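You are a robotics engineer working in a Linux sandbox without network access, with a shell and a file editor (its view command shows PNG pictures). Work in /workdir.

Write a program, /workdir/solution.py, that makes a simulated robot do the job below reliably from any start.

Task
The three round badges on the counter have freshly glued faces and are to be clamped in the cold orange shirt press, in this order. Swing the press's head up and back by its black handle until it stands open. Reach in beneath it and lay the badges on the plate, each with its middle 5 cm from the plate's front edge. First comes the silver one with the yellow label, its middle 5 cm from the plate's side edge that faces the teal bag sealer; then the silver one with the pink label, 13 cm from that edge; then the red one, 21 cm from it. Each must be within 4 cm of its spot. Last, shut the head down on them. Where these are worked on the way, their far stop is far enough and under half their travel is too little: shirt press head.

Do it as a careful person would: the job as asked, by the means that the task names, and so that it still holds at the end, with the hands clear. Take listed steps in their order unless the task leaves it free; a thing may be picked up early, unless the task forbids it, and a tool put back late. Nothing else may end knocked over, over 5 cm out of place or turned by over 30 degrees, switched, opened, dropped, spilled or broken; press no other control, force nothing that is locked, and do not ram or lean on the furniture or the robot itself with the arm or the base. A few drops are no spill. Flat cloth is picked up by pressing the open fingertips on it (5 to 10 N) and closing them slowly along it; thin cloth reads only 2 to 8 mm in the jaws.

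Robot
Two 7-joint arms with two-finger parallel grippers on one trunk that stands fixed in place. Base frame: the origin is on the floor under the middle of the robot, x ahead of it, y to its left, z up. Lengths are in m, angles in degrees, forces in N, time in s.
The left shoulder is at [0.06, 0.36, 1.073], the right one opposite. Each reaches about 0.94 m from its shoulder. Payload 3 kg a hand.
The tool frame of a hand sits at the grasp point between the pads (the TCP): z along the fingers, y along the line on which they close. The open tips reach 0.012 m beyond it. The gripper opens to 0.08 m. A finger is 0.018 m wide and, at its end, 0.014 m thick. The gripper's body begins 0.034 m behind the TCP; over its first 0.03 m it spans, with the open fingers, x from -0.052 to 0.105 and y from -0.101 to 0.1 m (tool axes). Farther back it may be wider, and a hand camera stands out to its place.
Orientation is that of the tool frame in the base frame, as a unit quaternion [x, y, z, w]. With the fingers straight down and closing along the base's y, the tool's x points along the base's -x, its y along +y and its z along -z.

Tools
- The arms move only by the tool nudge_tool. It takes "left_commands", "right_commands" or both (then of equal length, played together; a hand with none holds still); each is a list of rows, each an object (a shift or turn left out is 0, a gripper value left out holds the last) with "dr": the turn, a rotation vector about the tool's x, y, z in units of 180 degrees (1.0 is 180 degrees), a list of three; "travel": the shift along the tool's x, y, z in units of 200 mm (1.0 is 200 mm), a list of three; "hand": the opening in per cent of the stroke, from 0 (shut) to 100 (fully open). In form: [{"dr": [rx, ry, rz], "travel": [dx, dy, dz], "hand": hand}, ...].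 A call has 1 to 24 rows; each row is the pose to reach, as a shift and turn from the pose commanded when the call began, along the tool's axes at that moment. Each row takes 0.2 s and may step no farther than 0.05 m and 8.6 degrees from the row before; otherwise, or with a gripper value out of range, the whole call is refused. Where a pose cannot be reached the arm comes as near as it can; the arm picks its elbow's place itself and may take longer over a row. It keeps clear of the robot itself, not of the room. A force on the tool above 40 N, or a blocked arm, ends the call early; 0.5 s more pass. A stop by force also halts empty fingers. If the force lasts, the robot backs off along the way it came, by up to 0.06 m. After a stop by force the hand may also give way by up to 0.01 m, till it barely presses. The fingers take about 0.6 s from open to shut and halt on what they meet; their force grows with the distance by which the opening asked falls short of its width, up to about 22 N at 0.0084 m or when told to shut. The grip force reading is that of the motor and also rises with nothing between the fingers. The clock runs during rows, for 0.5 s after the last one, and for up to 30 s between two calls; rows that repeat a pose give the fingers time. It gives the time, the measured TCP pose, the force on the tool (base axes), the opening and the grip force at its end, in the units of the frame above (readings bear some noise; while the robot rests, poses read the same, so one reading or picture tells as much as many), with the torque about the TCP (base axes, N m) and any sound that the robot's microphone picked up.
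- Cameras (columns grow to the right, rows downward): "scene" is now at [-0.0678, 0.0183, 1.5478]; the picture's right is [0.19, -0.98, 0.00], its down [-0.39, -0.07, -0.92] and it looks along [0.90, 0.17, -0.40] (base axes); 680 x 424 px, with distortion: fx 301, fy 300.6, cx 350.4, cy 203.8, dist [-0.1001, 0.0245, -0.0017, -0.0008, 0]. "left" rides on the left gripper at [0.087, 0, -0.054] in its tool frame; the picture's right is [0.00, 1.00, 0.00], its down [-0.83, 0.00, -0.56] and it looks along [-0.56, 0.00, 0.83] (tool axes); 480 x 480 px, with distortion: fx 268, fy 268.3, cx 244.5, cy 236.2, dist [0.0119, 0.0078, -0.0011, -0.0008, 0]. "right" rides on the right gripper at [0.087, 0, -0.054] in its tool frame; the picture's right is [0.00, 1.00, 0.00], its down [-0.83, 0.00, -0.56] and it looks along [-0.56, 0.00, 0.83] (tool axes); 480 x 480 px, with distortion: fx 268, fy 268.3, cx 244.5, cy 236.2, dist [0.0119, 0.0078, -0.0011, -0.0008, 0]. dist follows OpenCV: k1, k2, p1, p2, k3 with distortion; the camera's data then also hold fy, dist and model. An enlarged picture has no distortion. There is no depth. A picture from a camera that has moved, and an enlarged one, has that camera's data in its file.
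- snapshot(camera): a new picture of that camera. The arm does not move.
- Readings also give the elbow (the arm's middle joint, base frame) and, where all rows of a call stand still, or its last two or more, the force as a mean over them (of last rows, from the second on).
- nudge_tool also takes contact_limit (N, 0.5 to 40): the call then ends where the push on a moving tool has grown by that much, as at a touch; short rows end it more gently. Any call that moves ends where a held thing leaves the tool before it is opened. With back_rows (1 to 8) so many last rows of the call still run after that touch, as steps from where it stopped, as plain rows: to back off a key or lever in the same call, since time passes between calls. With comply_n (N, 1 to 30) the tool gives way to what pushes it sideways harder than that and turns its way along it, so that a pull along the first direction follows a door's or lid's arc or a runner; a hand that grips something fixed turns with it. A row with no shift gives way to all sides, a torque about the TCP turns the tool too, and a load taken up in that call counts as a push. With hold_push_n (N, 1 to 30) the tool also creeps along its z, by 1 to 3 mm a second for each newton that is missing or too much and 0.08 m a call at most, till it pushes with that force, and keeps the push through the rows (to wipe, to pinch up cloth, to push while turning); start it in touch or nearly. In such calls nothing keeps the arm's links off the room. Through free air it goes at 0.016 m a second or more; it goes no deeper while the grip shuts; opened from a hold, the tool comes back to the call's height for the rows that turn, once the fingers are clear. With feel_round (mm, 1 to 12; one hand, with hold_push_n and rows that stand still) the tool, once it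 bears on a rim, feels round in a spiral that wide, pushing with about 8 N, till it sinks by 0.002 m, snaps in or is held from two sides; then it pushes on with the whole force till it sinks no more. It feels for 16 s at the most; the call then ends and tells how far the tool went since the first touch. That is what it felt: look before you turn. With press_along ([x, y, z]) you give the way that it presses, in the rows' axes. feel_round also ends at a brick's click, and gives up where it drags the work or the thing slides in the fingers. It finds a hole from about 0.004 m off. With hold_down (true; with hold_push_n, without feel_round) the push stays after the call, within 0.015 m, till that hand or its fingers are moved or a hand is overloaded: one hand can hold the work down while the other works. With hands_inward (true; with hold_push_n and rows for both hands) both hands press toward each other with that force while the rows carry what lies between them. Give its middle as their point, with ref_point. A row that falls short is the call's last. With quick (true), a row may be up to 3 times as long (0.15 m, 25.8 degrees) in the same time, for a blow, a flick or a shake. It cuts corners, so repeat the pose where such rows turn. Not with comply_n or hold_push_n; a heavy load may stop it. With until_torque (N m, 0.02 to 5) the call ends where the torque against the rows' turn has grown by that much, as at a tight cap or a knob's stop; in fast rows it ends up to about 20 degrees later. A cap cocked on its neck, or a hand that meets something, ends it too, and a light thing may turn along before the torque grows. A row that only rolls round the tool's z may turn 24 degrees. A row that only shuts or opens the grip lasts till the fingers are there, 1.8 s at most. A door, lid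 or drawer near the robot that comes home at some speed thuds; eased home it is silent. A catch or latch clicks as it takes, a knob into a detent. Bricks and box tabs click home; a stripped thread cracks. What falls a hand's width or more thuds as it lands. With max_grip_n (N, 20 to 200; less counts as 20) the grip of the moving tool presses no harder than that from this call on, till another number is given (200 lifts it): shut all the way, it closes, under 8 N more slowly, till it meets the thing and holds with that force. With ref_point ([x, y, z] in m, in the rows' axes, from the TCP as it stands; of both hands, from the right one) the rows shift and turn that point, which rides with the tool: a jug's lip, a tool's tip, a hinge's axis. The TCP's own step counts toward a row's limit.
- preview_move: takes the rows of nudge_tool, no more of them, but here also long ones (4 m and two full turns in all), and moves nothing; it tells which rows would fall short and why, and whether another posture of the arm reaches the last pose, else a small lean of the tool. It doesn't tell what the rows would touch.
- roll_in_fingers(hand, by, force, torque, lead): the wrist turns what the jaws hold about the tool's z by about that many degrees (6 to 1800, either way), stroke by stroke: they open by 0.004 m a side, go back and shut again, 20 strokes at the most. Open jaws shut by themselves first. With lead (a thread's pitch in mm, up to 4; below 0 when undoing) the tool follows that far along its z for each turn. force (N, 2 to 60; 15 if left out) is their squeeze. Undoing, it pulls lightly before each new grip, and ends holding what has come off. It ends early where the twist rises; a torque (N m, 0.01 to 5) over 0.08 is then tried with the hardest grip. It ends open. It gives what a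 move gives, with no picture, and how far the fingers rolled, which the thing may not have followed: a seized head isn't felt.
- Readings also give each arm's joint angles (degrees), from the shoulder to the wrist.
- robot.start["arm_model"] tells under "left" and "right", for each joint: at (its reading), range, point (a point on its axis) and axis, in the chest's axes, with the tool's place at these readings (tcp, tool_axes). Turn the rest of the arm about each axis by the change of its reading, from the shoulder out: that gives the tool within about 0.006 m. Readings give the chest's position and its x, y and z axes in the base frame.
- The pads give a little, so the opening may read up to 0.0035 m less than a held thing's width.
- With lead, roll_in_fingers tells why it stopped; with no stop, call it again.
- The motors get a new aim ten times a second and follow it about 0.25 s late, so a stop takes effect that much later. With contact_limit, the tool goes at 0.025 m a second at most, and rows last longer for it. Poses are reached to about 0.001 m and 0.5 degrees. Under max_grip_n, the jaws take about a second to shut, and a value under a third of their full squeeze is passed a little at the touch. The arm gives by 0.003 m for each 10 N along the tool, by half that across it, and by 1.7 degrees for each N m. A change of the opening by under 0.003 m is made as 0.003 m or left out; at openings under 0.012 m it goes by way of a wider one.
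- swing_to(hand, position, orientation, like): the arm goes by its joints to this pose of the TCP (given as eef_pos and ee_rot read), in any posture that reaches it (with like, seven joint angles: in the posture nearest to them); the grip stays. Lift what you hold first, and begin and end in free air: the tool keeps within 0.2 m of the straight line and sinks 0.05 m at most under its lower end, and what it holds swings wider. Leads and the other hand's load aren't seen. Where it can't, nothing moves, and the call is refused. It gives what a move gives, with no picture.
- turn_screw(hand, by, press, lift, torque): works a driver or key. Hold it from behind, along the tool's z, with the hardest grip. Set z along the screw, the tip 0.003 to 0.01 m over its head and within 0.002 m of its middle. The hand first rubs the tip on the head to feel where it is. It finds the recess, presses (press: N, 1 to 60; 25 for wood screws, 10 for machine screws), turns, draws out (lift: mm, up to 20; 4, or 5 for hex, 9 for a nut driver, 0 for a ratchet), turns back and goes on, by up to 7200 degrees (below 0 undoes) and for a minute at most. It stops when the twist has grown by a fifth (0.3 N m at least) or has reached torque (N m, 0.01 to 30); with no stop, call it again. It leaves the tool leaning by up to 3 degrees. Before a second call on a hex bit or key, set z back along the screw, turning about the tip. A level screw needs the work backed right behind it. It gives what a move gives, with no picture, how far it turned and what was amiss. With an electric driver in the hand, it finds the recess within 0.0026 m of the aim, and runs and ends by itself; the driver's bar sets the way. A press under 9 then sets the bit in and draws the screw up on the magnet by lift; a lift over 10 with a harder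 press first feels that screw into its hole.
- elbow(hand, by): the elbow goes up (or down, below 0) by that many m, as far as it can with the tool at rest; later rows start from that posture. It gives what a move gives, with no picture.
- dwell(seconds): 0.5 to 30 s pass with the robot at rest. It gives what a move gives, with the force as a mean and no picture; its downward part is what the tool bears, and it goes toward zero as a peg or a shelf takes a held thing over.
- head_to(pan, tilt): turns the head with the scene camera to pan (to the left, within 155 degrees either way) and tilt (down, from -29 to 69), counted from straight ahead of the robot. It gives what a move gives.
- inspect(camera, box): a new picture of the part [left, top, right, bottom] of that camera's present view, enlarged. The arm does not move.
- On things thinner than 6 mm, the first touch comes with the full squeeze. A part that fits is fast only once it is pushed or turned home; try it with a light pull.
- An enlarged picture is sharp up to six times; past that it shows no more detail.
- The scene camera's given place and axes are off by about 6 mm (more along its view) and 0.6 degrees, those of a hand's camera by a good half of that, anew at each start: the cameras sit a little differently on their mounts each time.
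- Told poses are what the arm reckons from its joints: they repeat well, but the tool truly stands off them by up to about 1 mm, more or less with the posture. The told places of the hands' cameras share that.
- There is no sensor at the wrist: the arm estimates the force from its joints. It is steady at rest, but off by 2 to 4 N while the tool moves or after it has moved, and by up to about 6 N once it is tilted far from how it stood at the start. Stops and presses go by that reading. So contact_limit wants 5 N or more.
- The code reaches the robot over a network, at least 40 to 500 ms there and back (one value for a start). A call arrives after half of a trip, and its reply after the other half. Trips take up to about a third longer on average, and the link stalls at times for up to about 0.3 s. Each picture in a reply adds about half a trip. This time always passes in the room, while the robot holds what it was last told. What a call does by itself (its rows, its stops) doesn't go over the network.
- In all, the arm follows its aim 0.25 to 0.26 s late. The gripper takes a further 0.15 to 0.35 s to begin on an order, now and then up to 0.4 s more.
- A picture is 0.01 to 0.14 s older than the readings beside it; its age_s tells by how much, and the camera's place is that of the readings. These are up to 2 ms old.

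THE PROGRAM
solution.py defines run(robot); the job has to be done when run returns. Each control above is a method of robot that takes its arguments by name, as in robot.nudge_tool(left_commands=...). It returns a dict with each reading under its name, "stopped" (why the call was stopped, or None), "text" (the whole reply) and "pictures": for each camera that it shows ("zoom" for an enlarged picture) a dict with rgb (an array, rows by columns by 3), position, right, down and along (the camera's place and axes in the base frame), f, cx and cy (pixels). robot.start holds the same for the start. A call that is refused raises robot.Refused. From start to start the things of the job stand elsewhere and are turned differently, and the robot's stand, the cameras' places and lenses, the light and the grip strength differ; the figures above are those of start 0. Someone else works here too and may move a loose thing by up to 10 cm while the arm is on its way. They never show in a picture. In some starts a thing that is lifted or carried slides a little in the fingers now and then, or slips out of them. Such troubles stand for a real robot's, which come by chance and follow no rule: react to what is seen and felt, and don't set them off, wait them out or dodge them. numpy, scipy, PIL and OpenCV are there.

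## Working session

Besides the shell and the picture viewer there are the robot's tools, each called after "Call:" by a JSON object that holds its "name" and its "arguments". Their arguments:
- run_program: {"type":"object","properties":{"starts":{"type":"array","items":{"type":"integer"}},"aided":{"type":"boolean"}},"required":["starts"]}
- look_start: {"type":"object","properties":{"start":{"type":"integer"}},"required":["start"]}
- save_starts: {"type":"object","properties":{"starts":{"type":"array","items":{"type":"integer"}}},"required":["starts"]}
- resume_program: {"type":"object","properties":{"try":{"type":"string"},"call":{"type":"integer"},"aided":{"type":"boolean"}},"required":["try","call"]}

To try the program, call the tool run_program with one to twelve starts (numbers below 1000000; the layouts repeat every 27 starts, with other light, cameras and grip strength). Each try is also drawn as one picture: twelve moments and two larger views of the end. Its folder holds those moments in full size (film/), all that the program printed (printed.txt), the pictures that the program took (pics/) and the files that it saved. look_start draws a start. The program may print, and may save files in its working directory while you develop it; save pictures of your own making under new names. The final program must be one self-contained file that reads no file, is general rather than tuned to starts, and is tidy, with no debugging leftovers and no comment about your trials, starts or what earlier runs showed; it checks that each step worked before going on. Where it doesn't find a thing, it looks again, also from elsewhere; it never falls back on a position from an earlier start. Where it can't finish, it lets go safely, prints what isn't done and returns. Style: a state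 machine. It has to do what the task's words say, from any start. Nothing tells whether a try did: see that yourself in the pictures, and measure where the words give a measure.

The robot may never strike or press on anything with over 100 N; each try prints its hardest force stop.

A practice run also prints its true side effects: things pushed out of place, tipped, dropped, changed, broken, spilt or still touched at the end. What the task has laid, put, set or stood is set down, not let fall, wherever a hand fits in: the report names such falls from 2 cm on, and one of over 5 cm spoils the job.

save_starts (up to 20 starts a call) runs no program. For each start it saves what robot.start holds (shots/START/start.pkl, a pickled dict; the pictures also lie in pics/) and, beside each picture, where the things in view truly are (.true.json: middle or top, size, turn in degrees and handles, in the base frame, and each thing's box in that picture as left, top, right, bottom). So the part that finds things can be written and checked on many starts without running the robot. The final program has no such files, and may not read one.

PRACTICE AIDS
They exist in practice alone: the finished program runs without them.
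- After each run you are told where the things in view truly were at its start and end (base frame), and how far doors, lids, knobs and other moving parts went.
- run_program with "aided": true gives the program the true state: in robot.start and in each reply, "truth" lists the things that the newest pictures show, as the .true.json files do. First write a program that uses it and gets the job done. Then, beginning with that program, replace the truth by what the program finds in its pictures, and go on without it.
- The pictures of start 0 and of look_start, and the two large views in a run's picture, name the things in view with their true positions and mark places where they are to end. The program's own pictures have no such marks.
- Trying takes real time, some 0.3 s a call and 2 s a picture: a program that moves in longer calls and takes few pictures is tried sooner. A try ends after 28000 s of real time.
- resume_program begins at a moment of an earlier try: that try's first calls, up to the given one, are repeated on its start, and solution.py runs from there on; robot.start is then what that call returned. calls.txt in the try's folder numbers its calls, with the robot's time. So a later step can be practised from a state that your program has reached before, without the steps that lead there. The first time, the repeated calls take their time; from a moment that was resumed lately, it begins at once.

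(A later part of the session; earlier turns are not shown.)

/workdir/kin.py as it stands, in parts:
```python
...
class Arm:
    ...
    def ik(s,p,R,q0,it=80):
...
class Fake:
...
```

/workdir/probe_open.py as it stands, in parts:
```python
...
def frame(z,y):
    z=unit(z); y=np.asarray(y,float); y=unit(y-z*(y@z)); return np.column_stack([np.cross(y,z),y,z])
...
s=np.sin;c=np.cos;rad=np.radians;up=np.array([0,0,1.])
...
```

View /workdir/v/a.png

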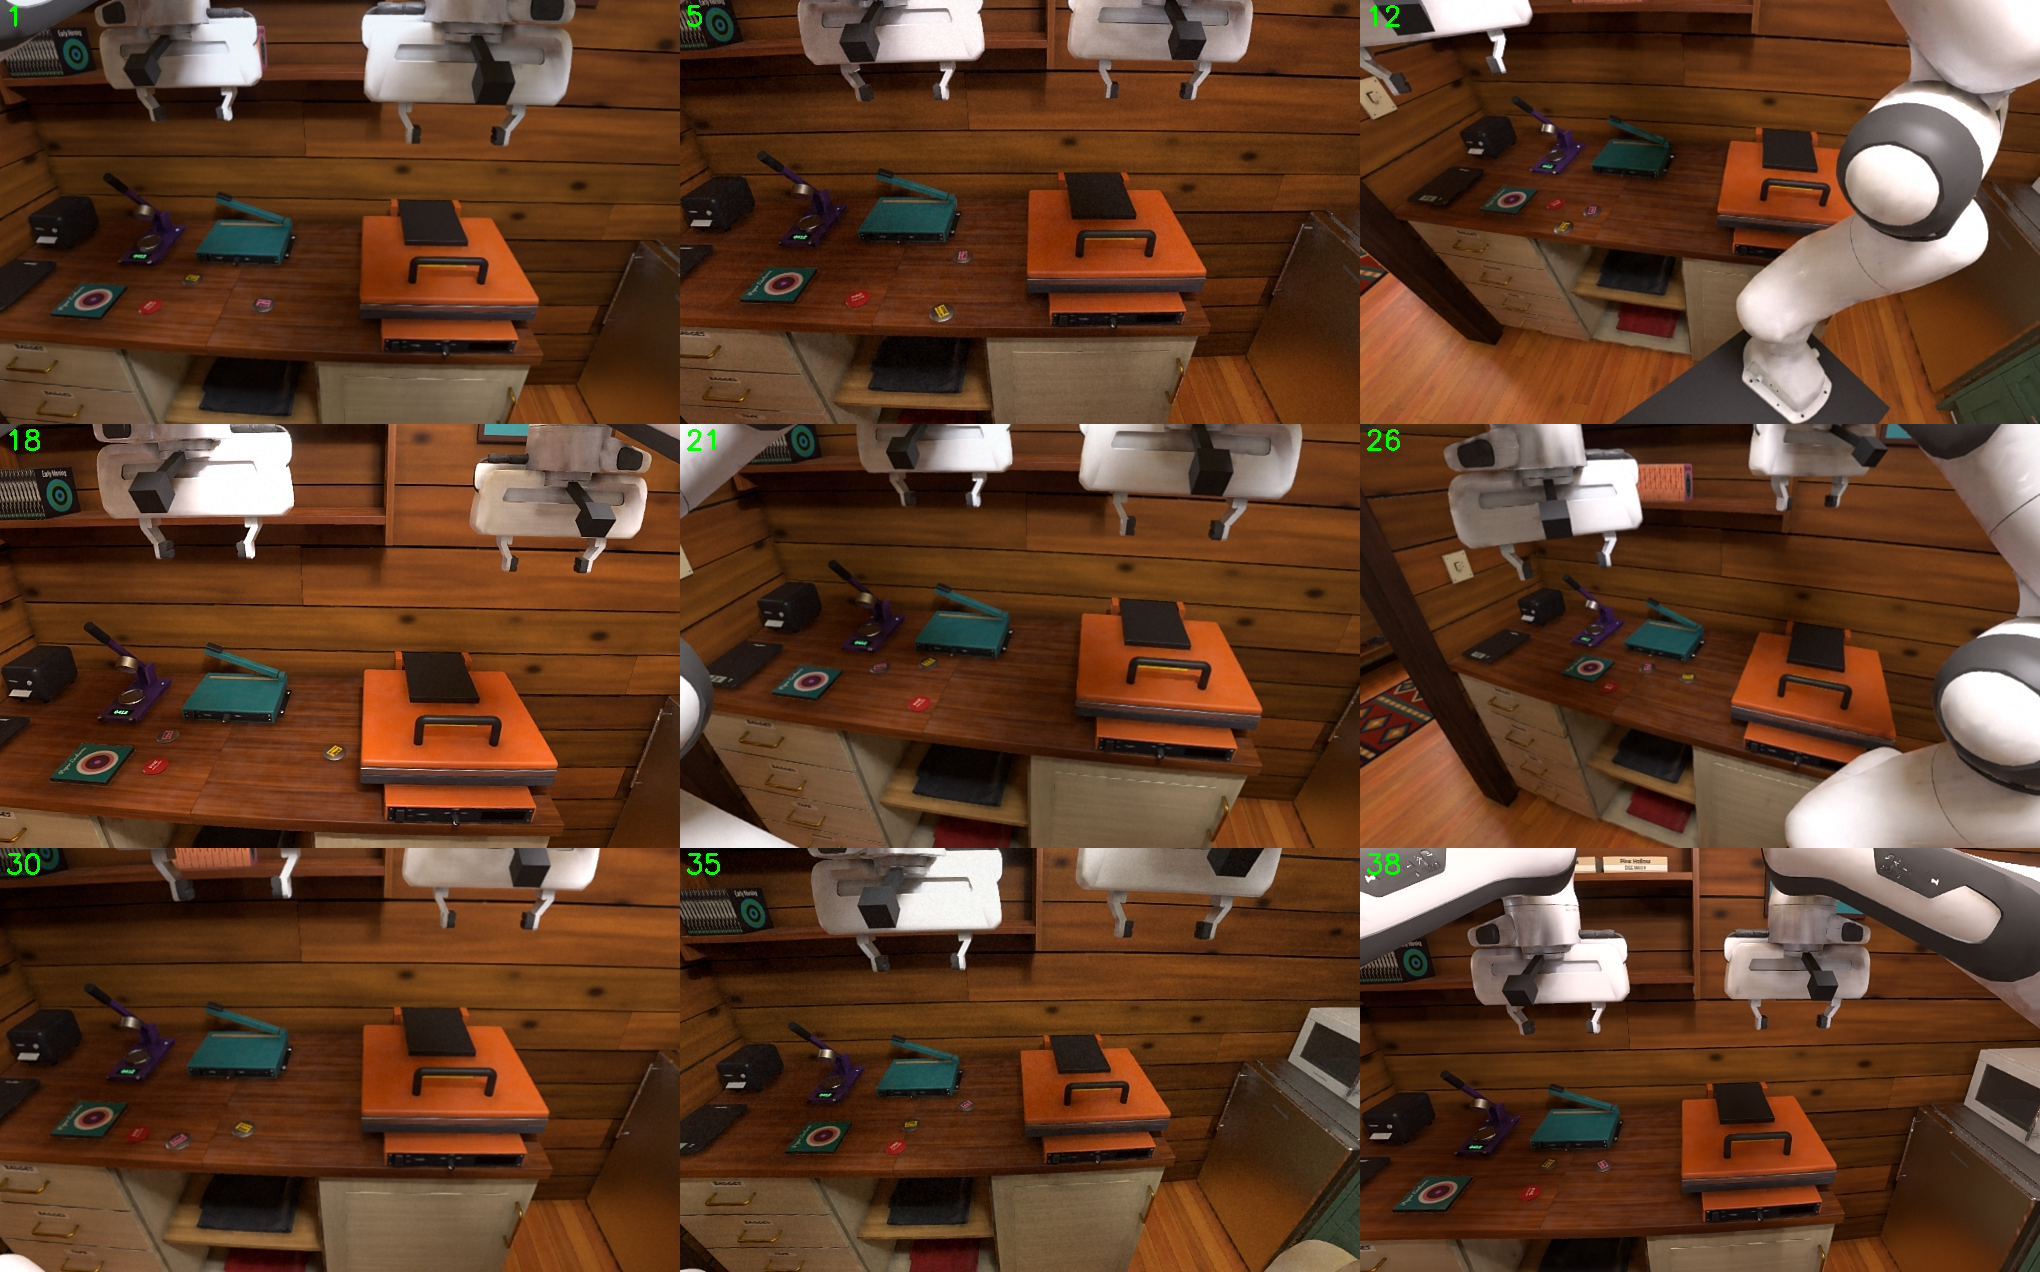

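View /workdir/v/b.png

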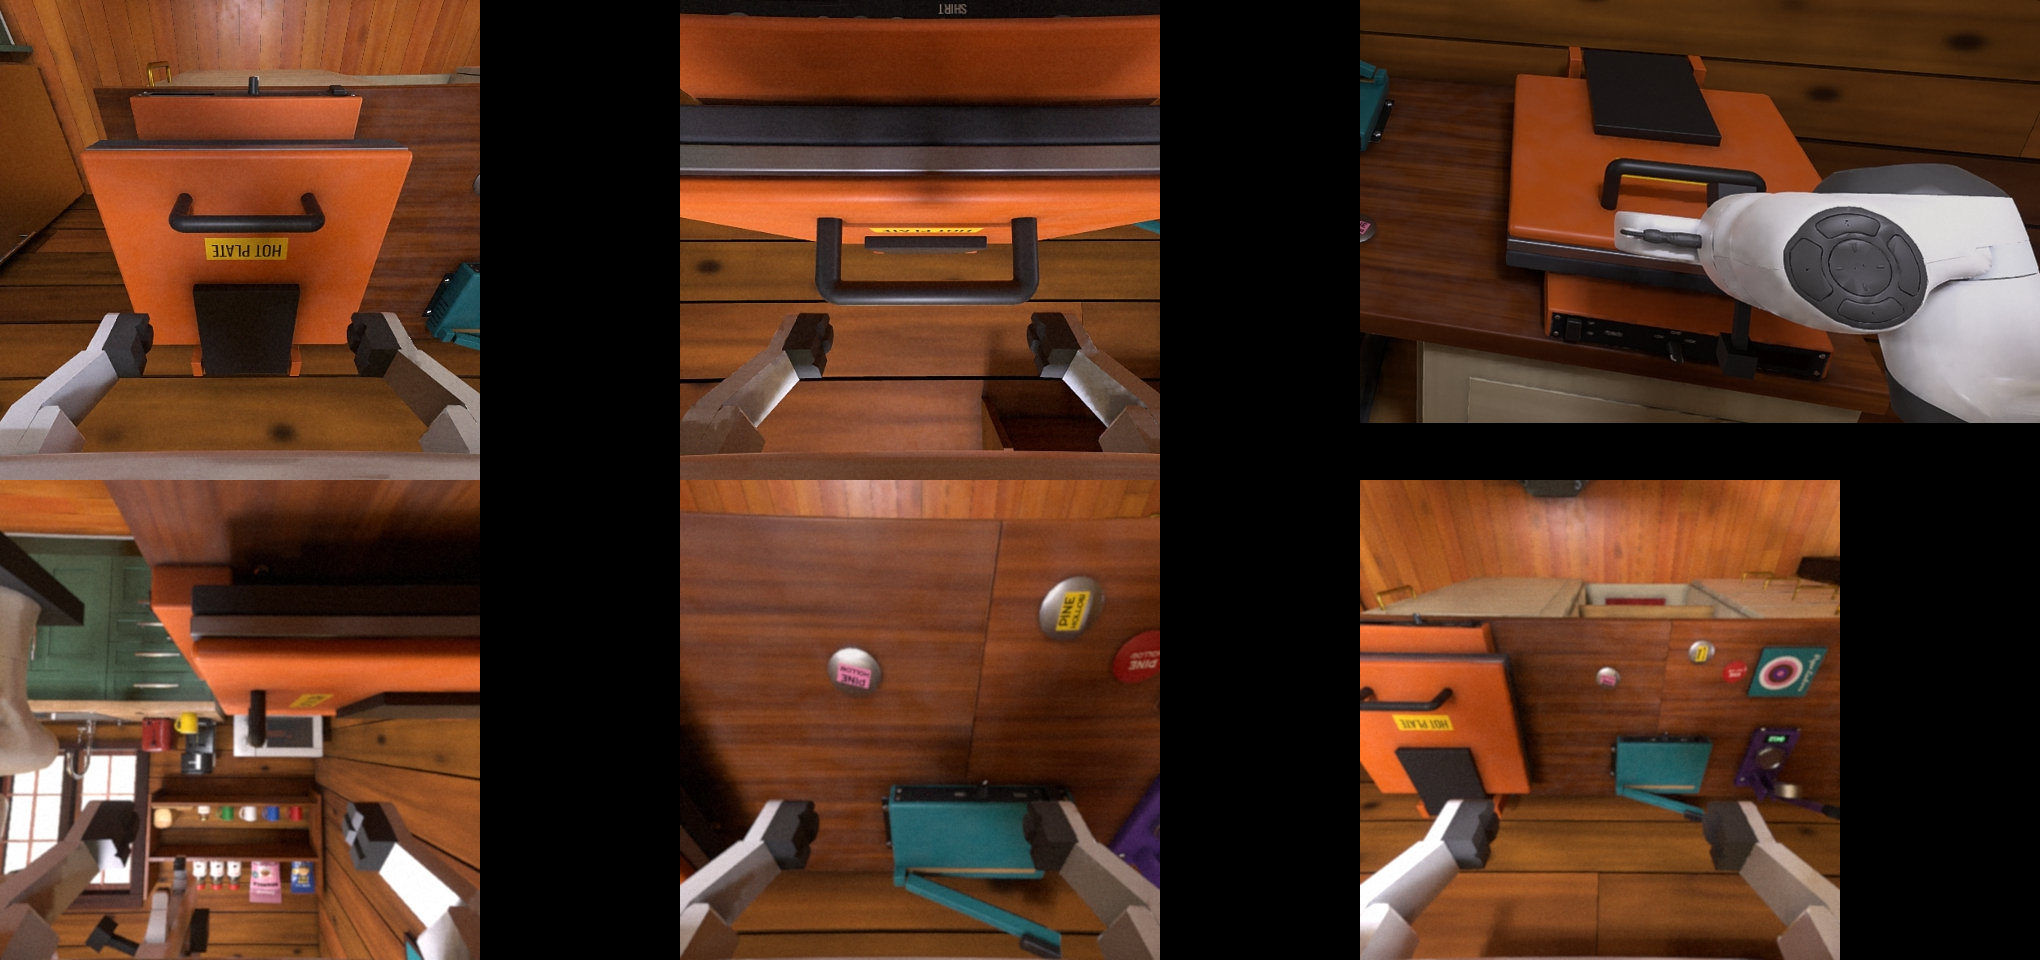

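```bash
cd /workdir; cat > t1.py <<'E'
from kin import *
f=Fake(0)
for h in ('left','right'):
    m=f.start['arm_model'][h]
    print(h,{k:m[k] for k in m})
    A=Arm(f.start,h)
    sh=np.array([0.06,0.36 if h=='left' else -0.36,0])
    for az in (0,-45,45):
      for yaw in (-90,0,90):
        q=np.radians(f.start[h+'_joint angles'])
        for y in np.linspace(0,yaw,5):
            R=Rot.from_rotvec([0,0,rad(y)]).as_matrix()@frame([0,0,-1],[0,1,0])
            q,e=A.ik(sh+[0.6*c(rad(az)),0.6*s(rad(az)),0.95],R,q)
        print(az,yaw,np.degrees(q).round(),round(e,4))
E
python3 t1.py
```

```text
left {'at': [8.1, -15.1, 9.44, 79.82, 2.7, 115.05, 18.36], 'range': [[-164.0, 164.0], [-99.0, 99.0], [-164.0, 164.0], [6.0, 174.0], [-164.0, 164.0], [-33.0, 179.0], [-209.0, 119.0]], 'point': [[0.06, 0.36, 0.0], [0.06, 0.36, 0.0], [-0.0215, 0.3716, 0.3051], [0.0544, 0.3471, 0.3263], [0.3502, 0.2448, 0.5636], [0.3502, 0.2448, 0.5636], [0.4337, 0.2171, 0.4566]], 'axis': [[0.0, 0.0, -1.0], [0.1409, 0.99, 0.0], [0.2579, -0.0367, -0.9655], [0.2957, 0.9543, 0.0427], [-0.8597, 0.2854, -0.4235], [0.315, 0.9491, 0.0001], [-0.0001, -0.0001, 1.0]], 'slides': [False, False, False, False, False, False, False], 'tcp': [0.4337, 0.2171, 0.3566], 'tool_axes': [[-1.0, 0.0001, -0.0001], [0.0001, 1.0, 0.0001], [0.0001, 0.0001, -1.0]]}
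0 -90 [-17.  18.  17. 115.  -7.  48. -85.] 0.0
0 0 [ -6.  17.   6. 115.  -2.  48.   2.] 0.0002
0 90 [  5.  17.  -5. 115.   2.  48.  89.] 0.0
-45 -90 [  2.  24.  46. 114. -22.  51. -30.] 0.0
-45 0 [ 15.  20.  32. 115. -14.  49.  54.] 0.0
-45 90 [ 91.  25. -50. 114.  25.  52. 119.] 0.0
45 -90 [ -63.   18.   19.  115.   -8.   49. -130.] 0.0
45 0 [-53.  17.   8. 115.  -3.  48. -43.] 0.0001
45 90 [-42.  17.  -3. 115.   1.  48.  44.] 0.0
right {'at': [43.3, -10.62, 2.07, 66.19, 0.5, 124.43, 45.6], 'range': [[-164.0, 164.0], [-99.0, 99.0], [-164.0, 164.0], [6.0, 174.0], [-164.0, 164.0], [-33.0, 179.0], [-209.0, 119.0]], 'point': [[0.06, -0.36, 0.0], [0.06, -0.36, 0.0], [0.0176, -0.3999, 0.3106], [0.0746, -0.3422, 0.3258], [0.2631, -0.1488, 0.6109], [0.2631, -0.1488, 0.6109], [0.3246, -0.0859, 0.5039]], 'axis': [[0.0, 0.0, 1.0], [-0.6858, 0.7278, 0.0], [-0.1341, -0.1264, 0.9829], [-0.7111, 0.703, -0.0067], [0.5773, 0.5893, 0.5653], [-0.7146, 0.6995, 0.0005], [-0.0005, 0.0002, -1.0]], 'slides': [False, False, False, False, False, False, False], 'tcp': [0.3246, -0.0858, 0.4039], 'tool_axes': [[-1.0, -0.0002, 0.0005], [-0.0002, 1.0, 0.0002], [-0.0005, 0.0002, -1.0]]}
0 -90 [  2.  17.  -2. 115.   1.  48.  89.] 0.0
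0 0 [ -8.  17.   9. 115.  -3.  48.   2.] 0.0
0 90 [-19.  18.  20. 115.  -8.  49. -85.] 0.0
-45 -90 [ 67. -67. -93. 110. -69.  80.  84.] 0.0
-45 0 [ 67. -74. -89. 109. -74.  86.  -4.] 0.0
-45 90 [ 68. -80. -86. 109. -79.  91. -93.] 0.0
45 -90 [ 93.  26. -51. 114.  26.  52. 118.] 0.0
45 0 [ 42.  17.   3. 115.  -1.  48.  46.] 0.0
45 90 [ 32.  17.  14. 115.  -6.  48. -41.] 0.0
```

```bash
cd /workdir; mkdir -p src; cat > src/a_motion.py <<'E'
"""Clamp three badges in the shirt press: open it, lay the badges on the plate, shut it."""
import cv2
import numpy as np
from scipy.optimize import least_squares
from scipy.spatial.transform import Rotation

UP = np.array([0.0, 0.0, 1.0])

# The robot (metres, degrees).
SHOULDERS = {"left": np.array([0.06, 0.36, 1.073]), "right": np.array([0.06, -0.36, 1.073])}
MIRROR = {"left": -1.0, "right": 1.0}
FINGERS_DOWN = np.diag([-1.0, 1.0, -1.0])
TIP = 0.012                 # fingertips beyond the TCP
WRIST = (0.207, 0.088)      # wrist centre behind the TCP, and beside the tool's axis
ARM_SPAN = 0.705            # shoulder to wrist centre, a little short of stretched
WRIST_TURN = 100.0          # turn of a hanging hand either way from the arm's direction
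OPEN, SHUT = 100, 0

# The press, in its own axes: from the hinge backwards, to the left, and up.
BAR = np.array([-0.375, 0.0, 0.053])
BAR_RADIUS, POST = 0.010, 0.080
HEAD_FRONT, HEAD_REAR, HEAD_TOP, HALF_WIDTH = -0.435, -0.055, -0.010, 0.190
PLATE_FRONT, PLATE_TOP, COUNTER = -0.428, -0.045, -0.120
FAR_STOP = 55.0

# The badges, in their order, with the distance of each from the plate's side edge.
BADGES = {"yellow": 0.05, "pink": 0.13, "red": 0.21}
FROM_FRONT = 0.05
BADGE_RADIUS, BADGE_HEIGHT = 0.0285, 0.006


class GiveUp(Exception):
    """The job cannot be finished."""


def sin(degrees):
    return np.sin(np.radians(degrees))


def cos(degrees):
    return np.cos(np.radians(degrees))


def turn(axis, degrees):
    return Rotation.from_euler(axis, degrees, degrees=True).as_matrix()


def wrap(degrees):
    return (degrees + 180.0) % 360.0 - 180.0


def bearing(vector):
    return float(np.degrees(np.arctan2(vector[1], vector[0])))


def apart(a, b):
    """Distance over the ground."""
    return float(np.hypot(*(np.asarray(a)[:2] - np.asarray(b)[:2])))


def hanging(yaw, lean=0.0):
    """Fingers down, leaning towards the direction yaw, the camera on the other side."""
    return turn("z", yaw) @ turn("y", -lean) @ FINGERS_DOWN


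def between(start, end, step, angle):
    """Poses from start (left out) to end, at most step and angle apart."""
    (p0, r0), (p1, r1) = start, end
    twist = Rotation.from_matrix(r0.T @ r1).as_rotvec()
    count = int(np.ceil(max(np.linalg.norm(p1 - p0) / step,
                            np.degrees(np.linalg.norm(twist)) / angle, 1.0)))
    return [(p0 + (p1 - p0) * k / count, r0 @ Rotation.from_rotvec(twist * k / count).as_matrix())
            for k in range(1, count + 1)]


class Link:
    """The robot's controls and its newest readings."""

    def __init__(self, robot):
        self.robot = robot
        self.readings = robot.start

    def call(self, control, **arguments):
        self.readings = getattr(self.robot, control)(**arguments)
        return self.readings

    def snapshot(self, camera):
        return View(self.robot.snapshot(camera=camera)["pictures"][camera])

    def enlarge(self, camera, box):
        return View(self.robot.inspect(camera=camera, box=box)["pictures"]["zoom"])


class Arm:
    """One arm, moved by poses in the base frame."""

    def __init__(self, link, side):
        self.link, self.side = link, side
        self.shoulder, self.mirror = SHOULDERS[side], MIRROR[side]
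        self.aim = self.pose

    def reading(self, name):
        return self.link.readings[f"{self.side}_{name}"]

    @property
    def pose(self):
        return np.array(self.reading("eef_pos")), Rotation.from_quat(self.reading("ee_rot")).as_matrix()

    @property
    def position(self):
        return np.array(self.reading("eef_pos"))

    @property
    def force(self):
        return np.array(self.reading("wrist_force"))

    @property
    def width(self):
        return self.reading("grip_width")

    def heading(self, point):
        return bearing(point - self.shoulder)

    def lean_needed(self, point):
        """The least outward lean of a hanging hand that brings the point into reach."""
        for lean in range(0, 46):
            rise = point[2] + WRIST[0] * cos(lean) - WRIST[1] * sin(lean) - self.shoulder[2]
            out = apart(point, self.shoulder) - WRIST[0] * sin(lean) - WRIST[1] * cos(lean)
            if np.hypot(out, rise) <= ARM_SPAN:
                return float(lean)
        return np.inf

    def rows(self, poses, grip=None):
        p0, r0 = self.aim
        rows = [{"travel": (r0.T @ (p - p0) / 0.2).tolist(),
                 "dr": (Rotation.from_matrix(r0.T @ r).as_rotvec() / np.pi).tolist()} for p, r in poses]
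        return rows if grip is None else [dict(row, hand=grip) for row in rows]

    def move(self, poses, step=0.04, angle=7.5, grip=None, **options):
        """Go through the poses. Returns why the arm was stopped, or None."""
        path = [self.aim]
        for pose in poses:
            path += between(path[-1], pose, step, angle)
        del path[0]
        while path:
            part, path = path[:24], path[24:]
            reply = self.link.call("nudge_tool", **{f"{self.side}_commands": self.rows(part, grip)}, **options)
            if reply["stopped"]:
                self.aim = self.pose
                return reply["stopped"]
            self.aim = part[-1]
        return None

    def shift(self, offset, **options):
        return self.move([(self.aim[0] + offset, self.aim[1])], **options)

    def set_grip(self, opening):
        return self.move([self.aim] * 4, grip=opening)

    def hang(self, point, yaw, lean=0.0, step=0.04, **options):
        """Go straight to a hanging pose, turning the way that the wrist allows."""
        p0, r0 = self.aim
        yaw0 = bearing(r0[:, 1]) - 90.0
        lean0 = np.degrees(np.arcsin(np.clip(-r0[2, 0] * np.sign(-r0[2, 2]), -1.0, 1.0))) * -1.0
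        twist0, twist1 = self.twist(p0, yaw0), self.twist(point, yaw)
        count = int(np.ceil(max(np.linalg.norm(point - p0) / step, abs(twist1 - twist0) / 6.0, 1.0)))
        poses = []
        for share in np.arange(1, count + 1) / count:
            p = p0 + (point - p0) * share
            poses.append((p, hanging(self.heading(p) + twist0 + (twist1 - twist0) * share,
                                     lean0 + (lean - lean0) * share)))
        return self.move(poses, step=step * 1.01, **options)

    def twist(self, point, yaw):
        """The hand's turn from the arm's direction, counted within the wrist's range."""
        middle = 45.0 * self.mirror
        return wrap(yaw - self.heading(point) - middle) + middle
E
cat > t1.py <<'E'
exec(open('src/a_motion.py').read())
for y,l in ((30,10),(170,-20)):
    r=hanging(y,l); print(r.round(2), bearing(r[:,1])-90, np.degrees(np.arcsin(-r[2,0])))
E
python3 t1.py
```

```text
[[-0.85 -0.5   0.15]
 [-0.49  0.87  0.09]
 [-0.17  0.   -0.98]] 30.000000000000014 10.0
[[ 0.93 -0.17  0.34]
 [-0.16 -0.98 -0.06]
 [ 0.34  0.   -0.94]] -190.0 -19.999999999999996
```

```bash
cd /workdir; python3 - <<'E'
s=open('src/a_motion.py').read()
s=s.replace("        lean0 = np.degrees(np.arcsin(np.clip(-r0[2, 0] * np.sign(-r0[2, 2]), -1.0, 1.0))) * -1.0\n","        lean0 = float(np.degrees(np.arcsin(-r0[2, 0])))\n")
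open('src/a_motion.py','w').write(s)
E
cat > src/b_press.py <<'E'


class Press:
    """Where the press stands: the middle of its hinge, and the direction from its front to its back."""

    def __init__(self, hinge, yaw):
        self.hinge, self.yaw = np.array(hinge, float), float(yaw)
        self.axes = turn("z", self.yaw)
        self.back, self.left = self.axes[:, 0], self.axes[:, 1]
        self.counter, self.plate = self.hinge[2] + COUNTER, self.hinge[2] + PLATE_TOP

    def place(self, local, angle=0.0):
        """Base-frame place of points of the press, or of its head when that is open by angle."""
        return self.hinge + np.asarray(local, float) @ (self.axes @ turn("y", angle)).T

    def local(self, points):
        return (points - self.hinge) @ self.axes

    def angle_at(self, bar):
        """How far the head is open when its handle's bar is at this place."""
        along, _, rise = self.local(bar)
        return float(np.degrees(np.arctan2(rise, -along) - np.arctan2(BAR[2], -BAR[0])))


class Hook:
    """One way for a hand to bear on the handle's bar while the head swings.

    pitch is a table of the head's angles and the fingers' angles to the head's normal, roll turns the
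    jaws from along the bar, along is the TCP's place along the bar, and bar is the bar's place above
    the TCP and beyond it.
    """

    def __init__(self, press, pitch, roll, along, bar):
        self.press, self.pitch, self.roll, self.along, self.bar = press, pitch, turn("z", -roll), along, bar

    def pose(self, angle, below=0.0, out=0.0):
        frame = hanging(self.press.yaw + 180.0, angle - np.interp(angle, *self.pitch))
        bar = self.press.place(BAR + [0.0, self.along, 0.0], angle)
        return bar - frame @ [self.bar[0] + below, 0.0, self.bar[1] + out], frame @ self.roll

    def angle(self, pose):
        return self.press.angle_at(pose[0] + pose[1] @ self.roll.T @ [self.bar[0], 0.0, self.bar[1]])

    def arc(self, start, end, step):
        count = int(max(1, np.ceil(abs(end - start) / step)))
        return [self.pose(angle) for angle in np.linspace(start, end, count + 1)[1:]]
E
cat > src/c_view.py <<'E'


class View:
    """A picture and its camera."""

    def __init__(self, picture):
        self.rgb = np.ascontiguousarray(picture["rgb"])
        self.position = np.array(picture["position"], float)
        self.axes = np.array([picture["right"], picture["down"], picture["along"]], float)
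        self.focal = np.array([picture["f"], picture.get("fy", picture["f"])], float)
        self.centre = np.array([picture["cx"], picture["cy"]], float)
        self.lens = np.array(picture.get("dist", np.zeros(5)), float)
        self.size = np.array(self.rgb.shape[1::-1], float)

    def project(self, points):
        """Pixels of the points; far outside the picture for those that the lens does not take in."""
        seen = (np.asarray(points, float) - self.position) @ self.axes.T
        depth = np.maximum(seen[..., 2], 1e-6)
        x, y = seen[..., 0] / depth, seen[..., 1] / depth
        outside = x * x + y * y > 3.5
        x, y = np.where(outside, 0.0, x), np.where(outside, 0.0, y)
        k1, k2, p1, p2, k3 = self.lens
        r2 = x * x + y * y
        gain = 1.0 + r2 * (k1 + r2 * (k2 + r2 * k3))
        bent = np.stack([x * gain + 2 * p1 * x * y + p2 * (r2 + 2 * x * x),
                         y * gain + 2 * p2 * x * y + p1 * (r2 + 2 * y * y)], -1)
        return np.where(outside[..., None], -1e4, bent * self.focal + self.centre)

    def holds(self, pixels, margin=1.0):
        return np.all((pixels >= margin) & (pixels <= self.size - 1.0 - margin), axis=-1)
E
cat > src/proto.py <<'E'

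import pickle
LOG=[]
def shot(link,cam,tag,box=None):
    r=link.robot.snapshot(camera=cam) if box is None else link.robot.inspect(camera=cam,box=box)
    p=list(r['pictures'].values())[0]
    LOG.append(dict(tag=tag,cam=cam,pic=p,truth=r.get('truth'),readings={k:v for k,v in link.readings.items() if k not in('pictures','arm_model','truth')}))
    return r.get('truth')
def ang(t): return ([x['now'] for x in t if x['name']=='shirt press head']+[None])[0]
def info(a,tag):
    r=a.link.readings
    print(tag,'t',r['time'],a.position,'F',a.force,'w',a.width,'gf',a.reading('finger_force'),'q',np.round(a.reading('joint angles')).astype(int).tolist(),'elb',a.reading('elbow')[2],(r.get('stopped') or '')[:70],*[l for l in r['text'].split('\n') if 'hear' in l or 'short' in l])
def park(a):
    p=a.shoulder+[0.32,-0.04*a.mirror,0.35]
    a.hang(p,0.0)
    a.link.call('swing_to',hand=a.side,position=p.tolist(),orientation=Rotation.from_matrix(hanging(0)).as_quat().tolist(),like=[0,-20,0,80,0,115,0]); a.aim=a.pose
    info(a,'parked')
def run(robot):
    try: main(robot)
    finally: pickle.dump(LOG,open('log.pkl','wb'))
def main(robot):
    np.set_printoptions(precision=4,suppress=True)
    link=Link(robot); arms={s:Arm(link,s) for s in SHOULDERS}
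    T=robot.start['truth']
    hd=[t for t in T if t['name']=='shirt press head'][0]
    press=Press(hd['pivot'],bearing(hd['axis'])-90)
    bs=[]
    for t in T:
        if 'badge' in t['name'] and not any(np.allclose(t['centre'],b) for b in bs): bs.append(np.array(t['centre']))
    park(arms['left'])
    a=arms['right']; m=a.mirror
    near=apart(press.place(BAR),a.shoulder)<0.5
    a.hang(press.place(BAR+[-0.01,0,0.16]),press.yaw); info(a,'view'); shot(link,'right','press')
    if near:
        hook=Hook(press,([0,20,55],[22,50,67]),-90*m,0,(-0.041,-0.0165))
        a.hang(press.place(BAR+[0,0,0.16]),press.yaw+90*m)
        a.move([hook.pose(0,0.021,0.07),hook.pose(0,0.021,0.01)])
        a.move([hook.pose(0,0.021,-0.016)],step=0.002,contact_limit=7); info(a,'palm'); print(hook.pose(0,0.021,0)[1].T@(a.position-hook.pose(0,0.021,0)[0]))
        a.move([hook.pose(0,0.021,-0.004)])
        a.move([hook.pose(0,-0.001,-0.004)],step=0.005)
        pace=lambda x: np.interp(x,[0,30],[1.5,2.5])
    else:
        hook=Hook(press,([0,42,55],[66,68,87]),19*m,-0.078*m,(0.006,0.0))
        a.hang(press.place(BAR+[-0.1,0,0.14]),press.yaw+179*m,-20)
        a.move([hook.pose(0,0.011,0.07)]); a.move([hook.pose(0,0.011,-0.003)],step=0.015)
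        pace=lambda x: 3
    n=0
    for i in range(70):
        x=hook.angle(a.pose)
        if x<44: arc=hook.arc(x,50,pace(x))
        elif x<51: arc=hook.arc(x,54.5,1)
        else: arc=hook.arc(x,min(x+4.5,58.5),0.2)
        st=a.move(arc[:24],step=0.049); y=hook.angle(a.pose); n+=1
        if y>44: info(a,f'{x:.1f}>{y:.1f}')
        if st and (y>54.3 or (x>50 and y<x+0.1)): break
    print('strokes',n)
    x=hook.angle(a.pose)
    slack=0.021 if near else 0.003
    a.move([hook.pose(x,slack,-0.003 if near else 0)],step=0.01); a.move([hook.pose(x,slack,0.08)])
    a.shift(UP*0.02-press.back*0.15)
    if not near: a.move([(a.aim[0],hanging(press.yaw+170*m,-10))])
    else: a.move([(a.aim[0],hanging(press.yaw+90*m,0))])
    park(a)
    print('head',ang(shot(link,'scene','open')))
    counter=press.counter
    for i,(name,d) in enumerate(BADGES.items()):
        b=bs[i]; spot=press.place([PLATE_FRONT+FROM_FRONT,HALF_WIDTH-d,PLATE_TOP])
        a=min(arms.values(),key=lambda a:(max(a.lean_needed(b+UP*TIP),a.lean_needed(spot+UP*TIP)),apart(b,a.shoulder)+apart(spot,a.shoulder)*.5))
        for o in arms.values():
            if o is not a and o.position[2]<1.3: o.shift(UP*0.1-press.back*0.1); park(o)
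        lean=min(12,max(a.lean_needed(b+UP*TIP),a.lean_needed(spot+UP*TIP)))
        px=View(LOG[-1]['pic'] if LOG[-1]['cam']=='scene' and LOG[-1]['tag']=='open' else [l for l in LOG if l['tag']=='open'][0]['pic']).project(b)
        shot(link,'scene','zoom',box=[int(max(0,px[0]-100)),int(max(0,px[1]-62)),int(px[0]+100),int(min(424,px[1]+62))])
        yaw=a.heading(b)
        if a.position[2]<1.3 : a.hang(press.place([-0.43,0.3,0.06]),yaw)
        else: a.hang(np.r_[b[:2]-press.back[:2]*0.1,1.2],yaw)
        a.hang(np.r_[b[:2],counter+0.17]-0.02*np.array([cos(yaw),sin(yaw),0]),yaw,lean,grip=OPEN)
        def upd(tag,b):
            t=shot(link,a.side,tag); c=[np.array(x['centre']) for x in t if 'badge' in x['name']]
            n=min(c,key=lambda c:apart(c,b)); 
            if apart(n,b)>0.002: print('MOVED',tag,b,n)
            return n
        b=upd('hover',b)
        if press.local(b)[1]<0.19+0.13: yaw=press.yaw-80*(1 if a.side=='left' else -1)*1.0 if False else yaw
        sink=TIP*cos(lean)+0.009*sin(lean); ahead=np.array([cos(yaw),sin(yaw),0])*TIP*sin(lean)*0.7
        def at(b,h): return np.r_[b[:2],counter+sink+h]-ahead
        if press.local(b)[1]<0.19+0.13: yaw=press.yaw+90*(1 if a.side=='right' else -1)*1.0
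        a.hang(at(b,0.03),yaw,lean); b=upd('low',b)
        a.hang(at(b,0.008),yaw,lean); a.move([(at(b,-0.008),a.aim[1])],step=0.0015,contact_limit=6); info(a,name+' touch'); print('  tip height',a.position[2]-sink-counter)
        a.shift(UP*0.001); info(a,'  backed'); b=upd('down',b)
        a.set_grip(SHUT); info(a,'  shut')
        a.shift(UP*0.03,step=0.015); info(a,'  lifted'); t=shot(link,a.side,'held'); print([ (x['centre'],x['tilt']) for x in t if 'badge' in x['name'] and apart(x['centre'],a.position)<0.05])
        lean2=max(lean,a.lean_needed(spot+UP*TIP))
        if lean2>0 and a.lean_needed(spot+UP*TIP)>0: yaw2=a.heading(spot)
        else: yaw2=min((press.yaw+s*k for s in(1,-1) for k in (50,70,90)),key=lambda y:abs(wrap(y-a.heading(spot))))
        stage=press.place([PLATE_FRONT+FROM_FRONT,min(0.32,press.local(b)[1]),0]); stage[2]=a.aim[0][2]
        if press.local(b)[1]>0.32: a.hang(stage,yaw,lean,step=0.03); info(a,'  stage')
        else: stage[:2]=a.aim[0][:2]
        stage[2]=press.plate+TIP+0.03; a.hang(stage,yaw,lean,step=0.03)
        a.hang(spot+UP*(TIP+0.03),yaw2,lean2,step=0.03); info(a,'  over'); t=shot(link,a.side,'over');print([ (x['centre'],x['tilt']) for x in t if 'badge' in x['name'] and apart(x['centre'],a.position)<0.05])
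        a.move([(spot+UP*(TIP+0.010),a.aim[1])]); a.move([(spot+UP*(TIP-0.008),a.aim[1])],step=0.0015,contact_limit=6); info(a,'  set')
        a.set_grip(OPEN); a.shift(UP*0.09-press.back*0.0,step=0.02); info(a,'  up'); t=shot(link,a.side,'laid');print([ (x['centre'],x['tilt']) for x in t if 'badge' in x['name']])
    a.shift(UP*0.08-press.back*0.1); park(a)
    shot(link,'scene','all')
    px=View(LOG[-1]['pic']).project(press.place([-0.35,0.06,PLATE_TOP]))
    shot(link,'scene','allzoom',box=[int(px[0]-90),int(max(0,px[1]-56)),int(min(680,px[0]+90)),int(min(424,px[1]+56))])
    a=arms['right']
    if near:
        hook=Hook(press,([0,55],[5,60]),-90*m,0,(0,0)); below=0
        a.hang(a.aim[0],press.yaw+90*m)
    else:
        hook=Hook(press,([0,40,55],[62,80,100]),0,-0.04*m,(-0.0195,0.0)); below=-0.011
        a.hang(hook.pose(55,below,0.08)[0]-press.back*0.15+UP*0.02,press.yaw+179*m,-20,grip=SHUT)
    a.move([hook.pose(55,below,0.08)]); a.move([hook.pose(55,below,0)],step=0.015); info(a,'hooked')
    if near: a.set_grip(SHUT)
    a.move(hook.arc(55,4,1.7)); info(a,'down')
    a.move(hook.arc(4,-2.5,0.3),contact_limit=12); info(a,f'home {hook.angle(a.pose):.2f}')
    if near: a.set_grip(OPEN)
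    a.shift(UP*0.1,step=0.025); a.move([(a.aim[0]+UP*0.1,hanging(press.yaw+(90 if near else 170)*m,0))]); park(a)
    print('head',ang(shot(link,'scene','shut')))
E
cat src/a_motion.py src/b_press.py src/c_view.py src/proto.py > solution.py; python3 -c "import solution"
```

```text
(no output)
```

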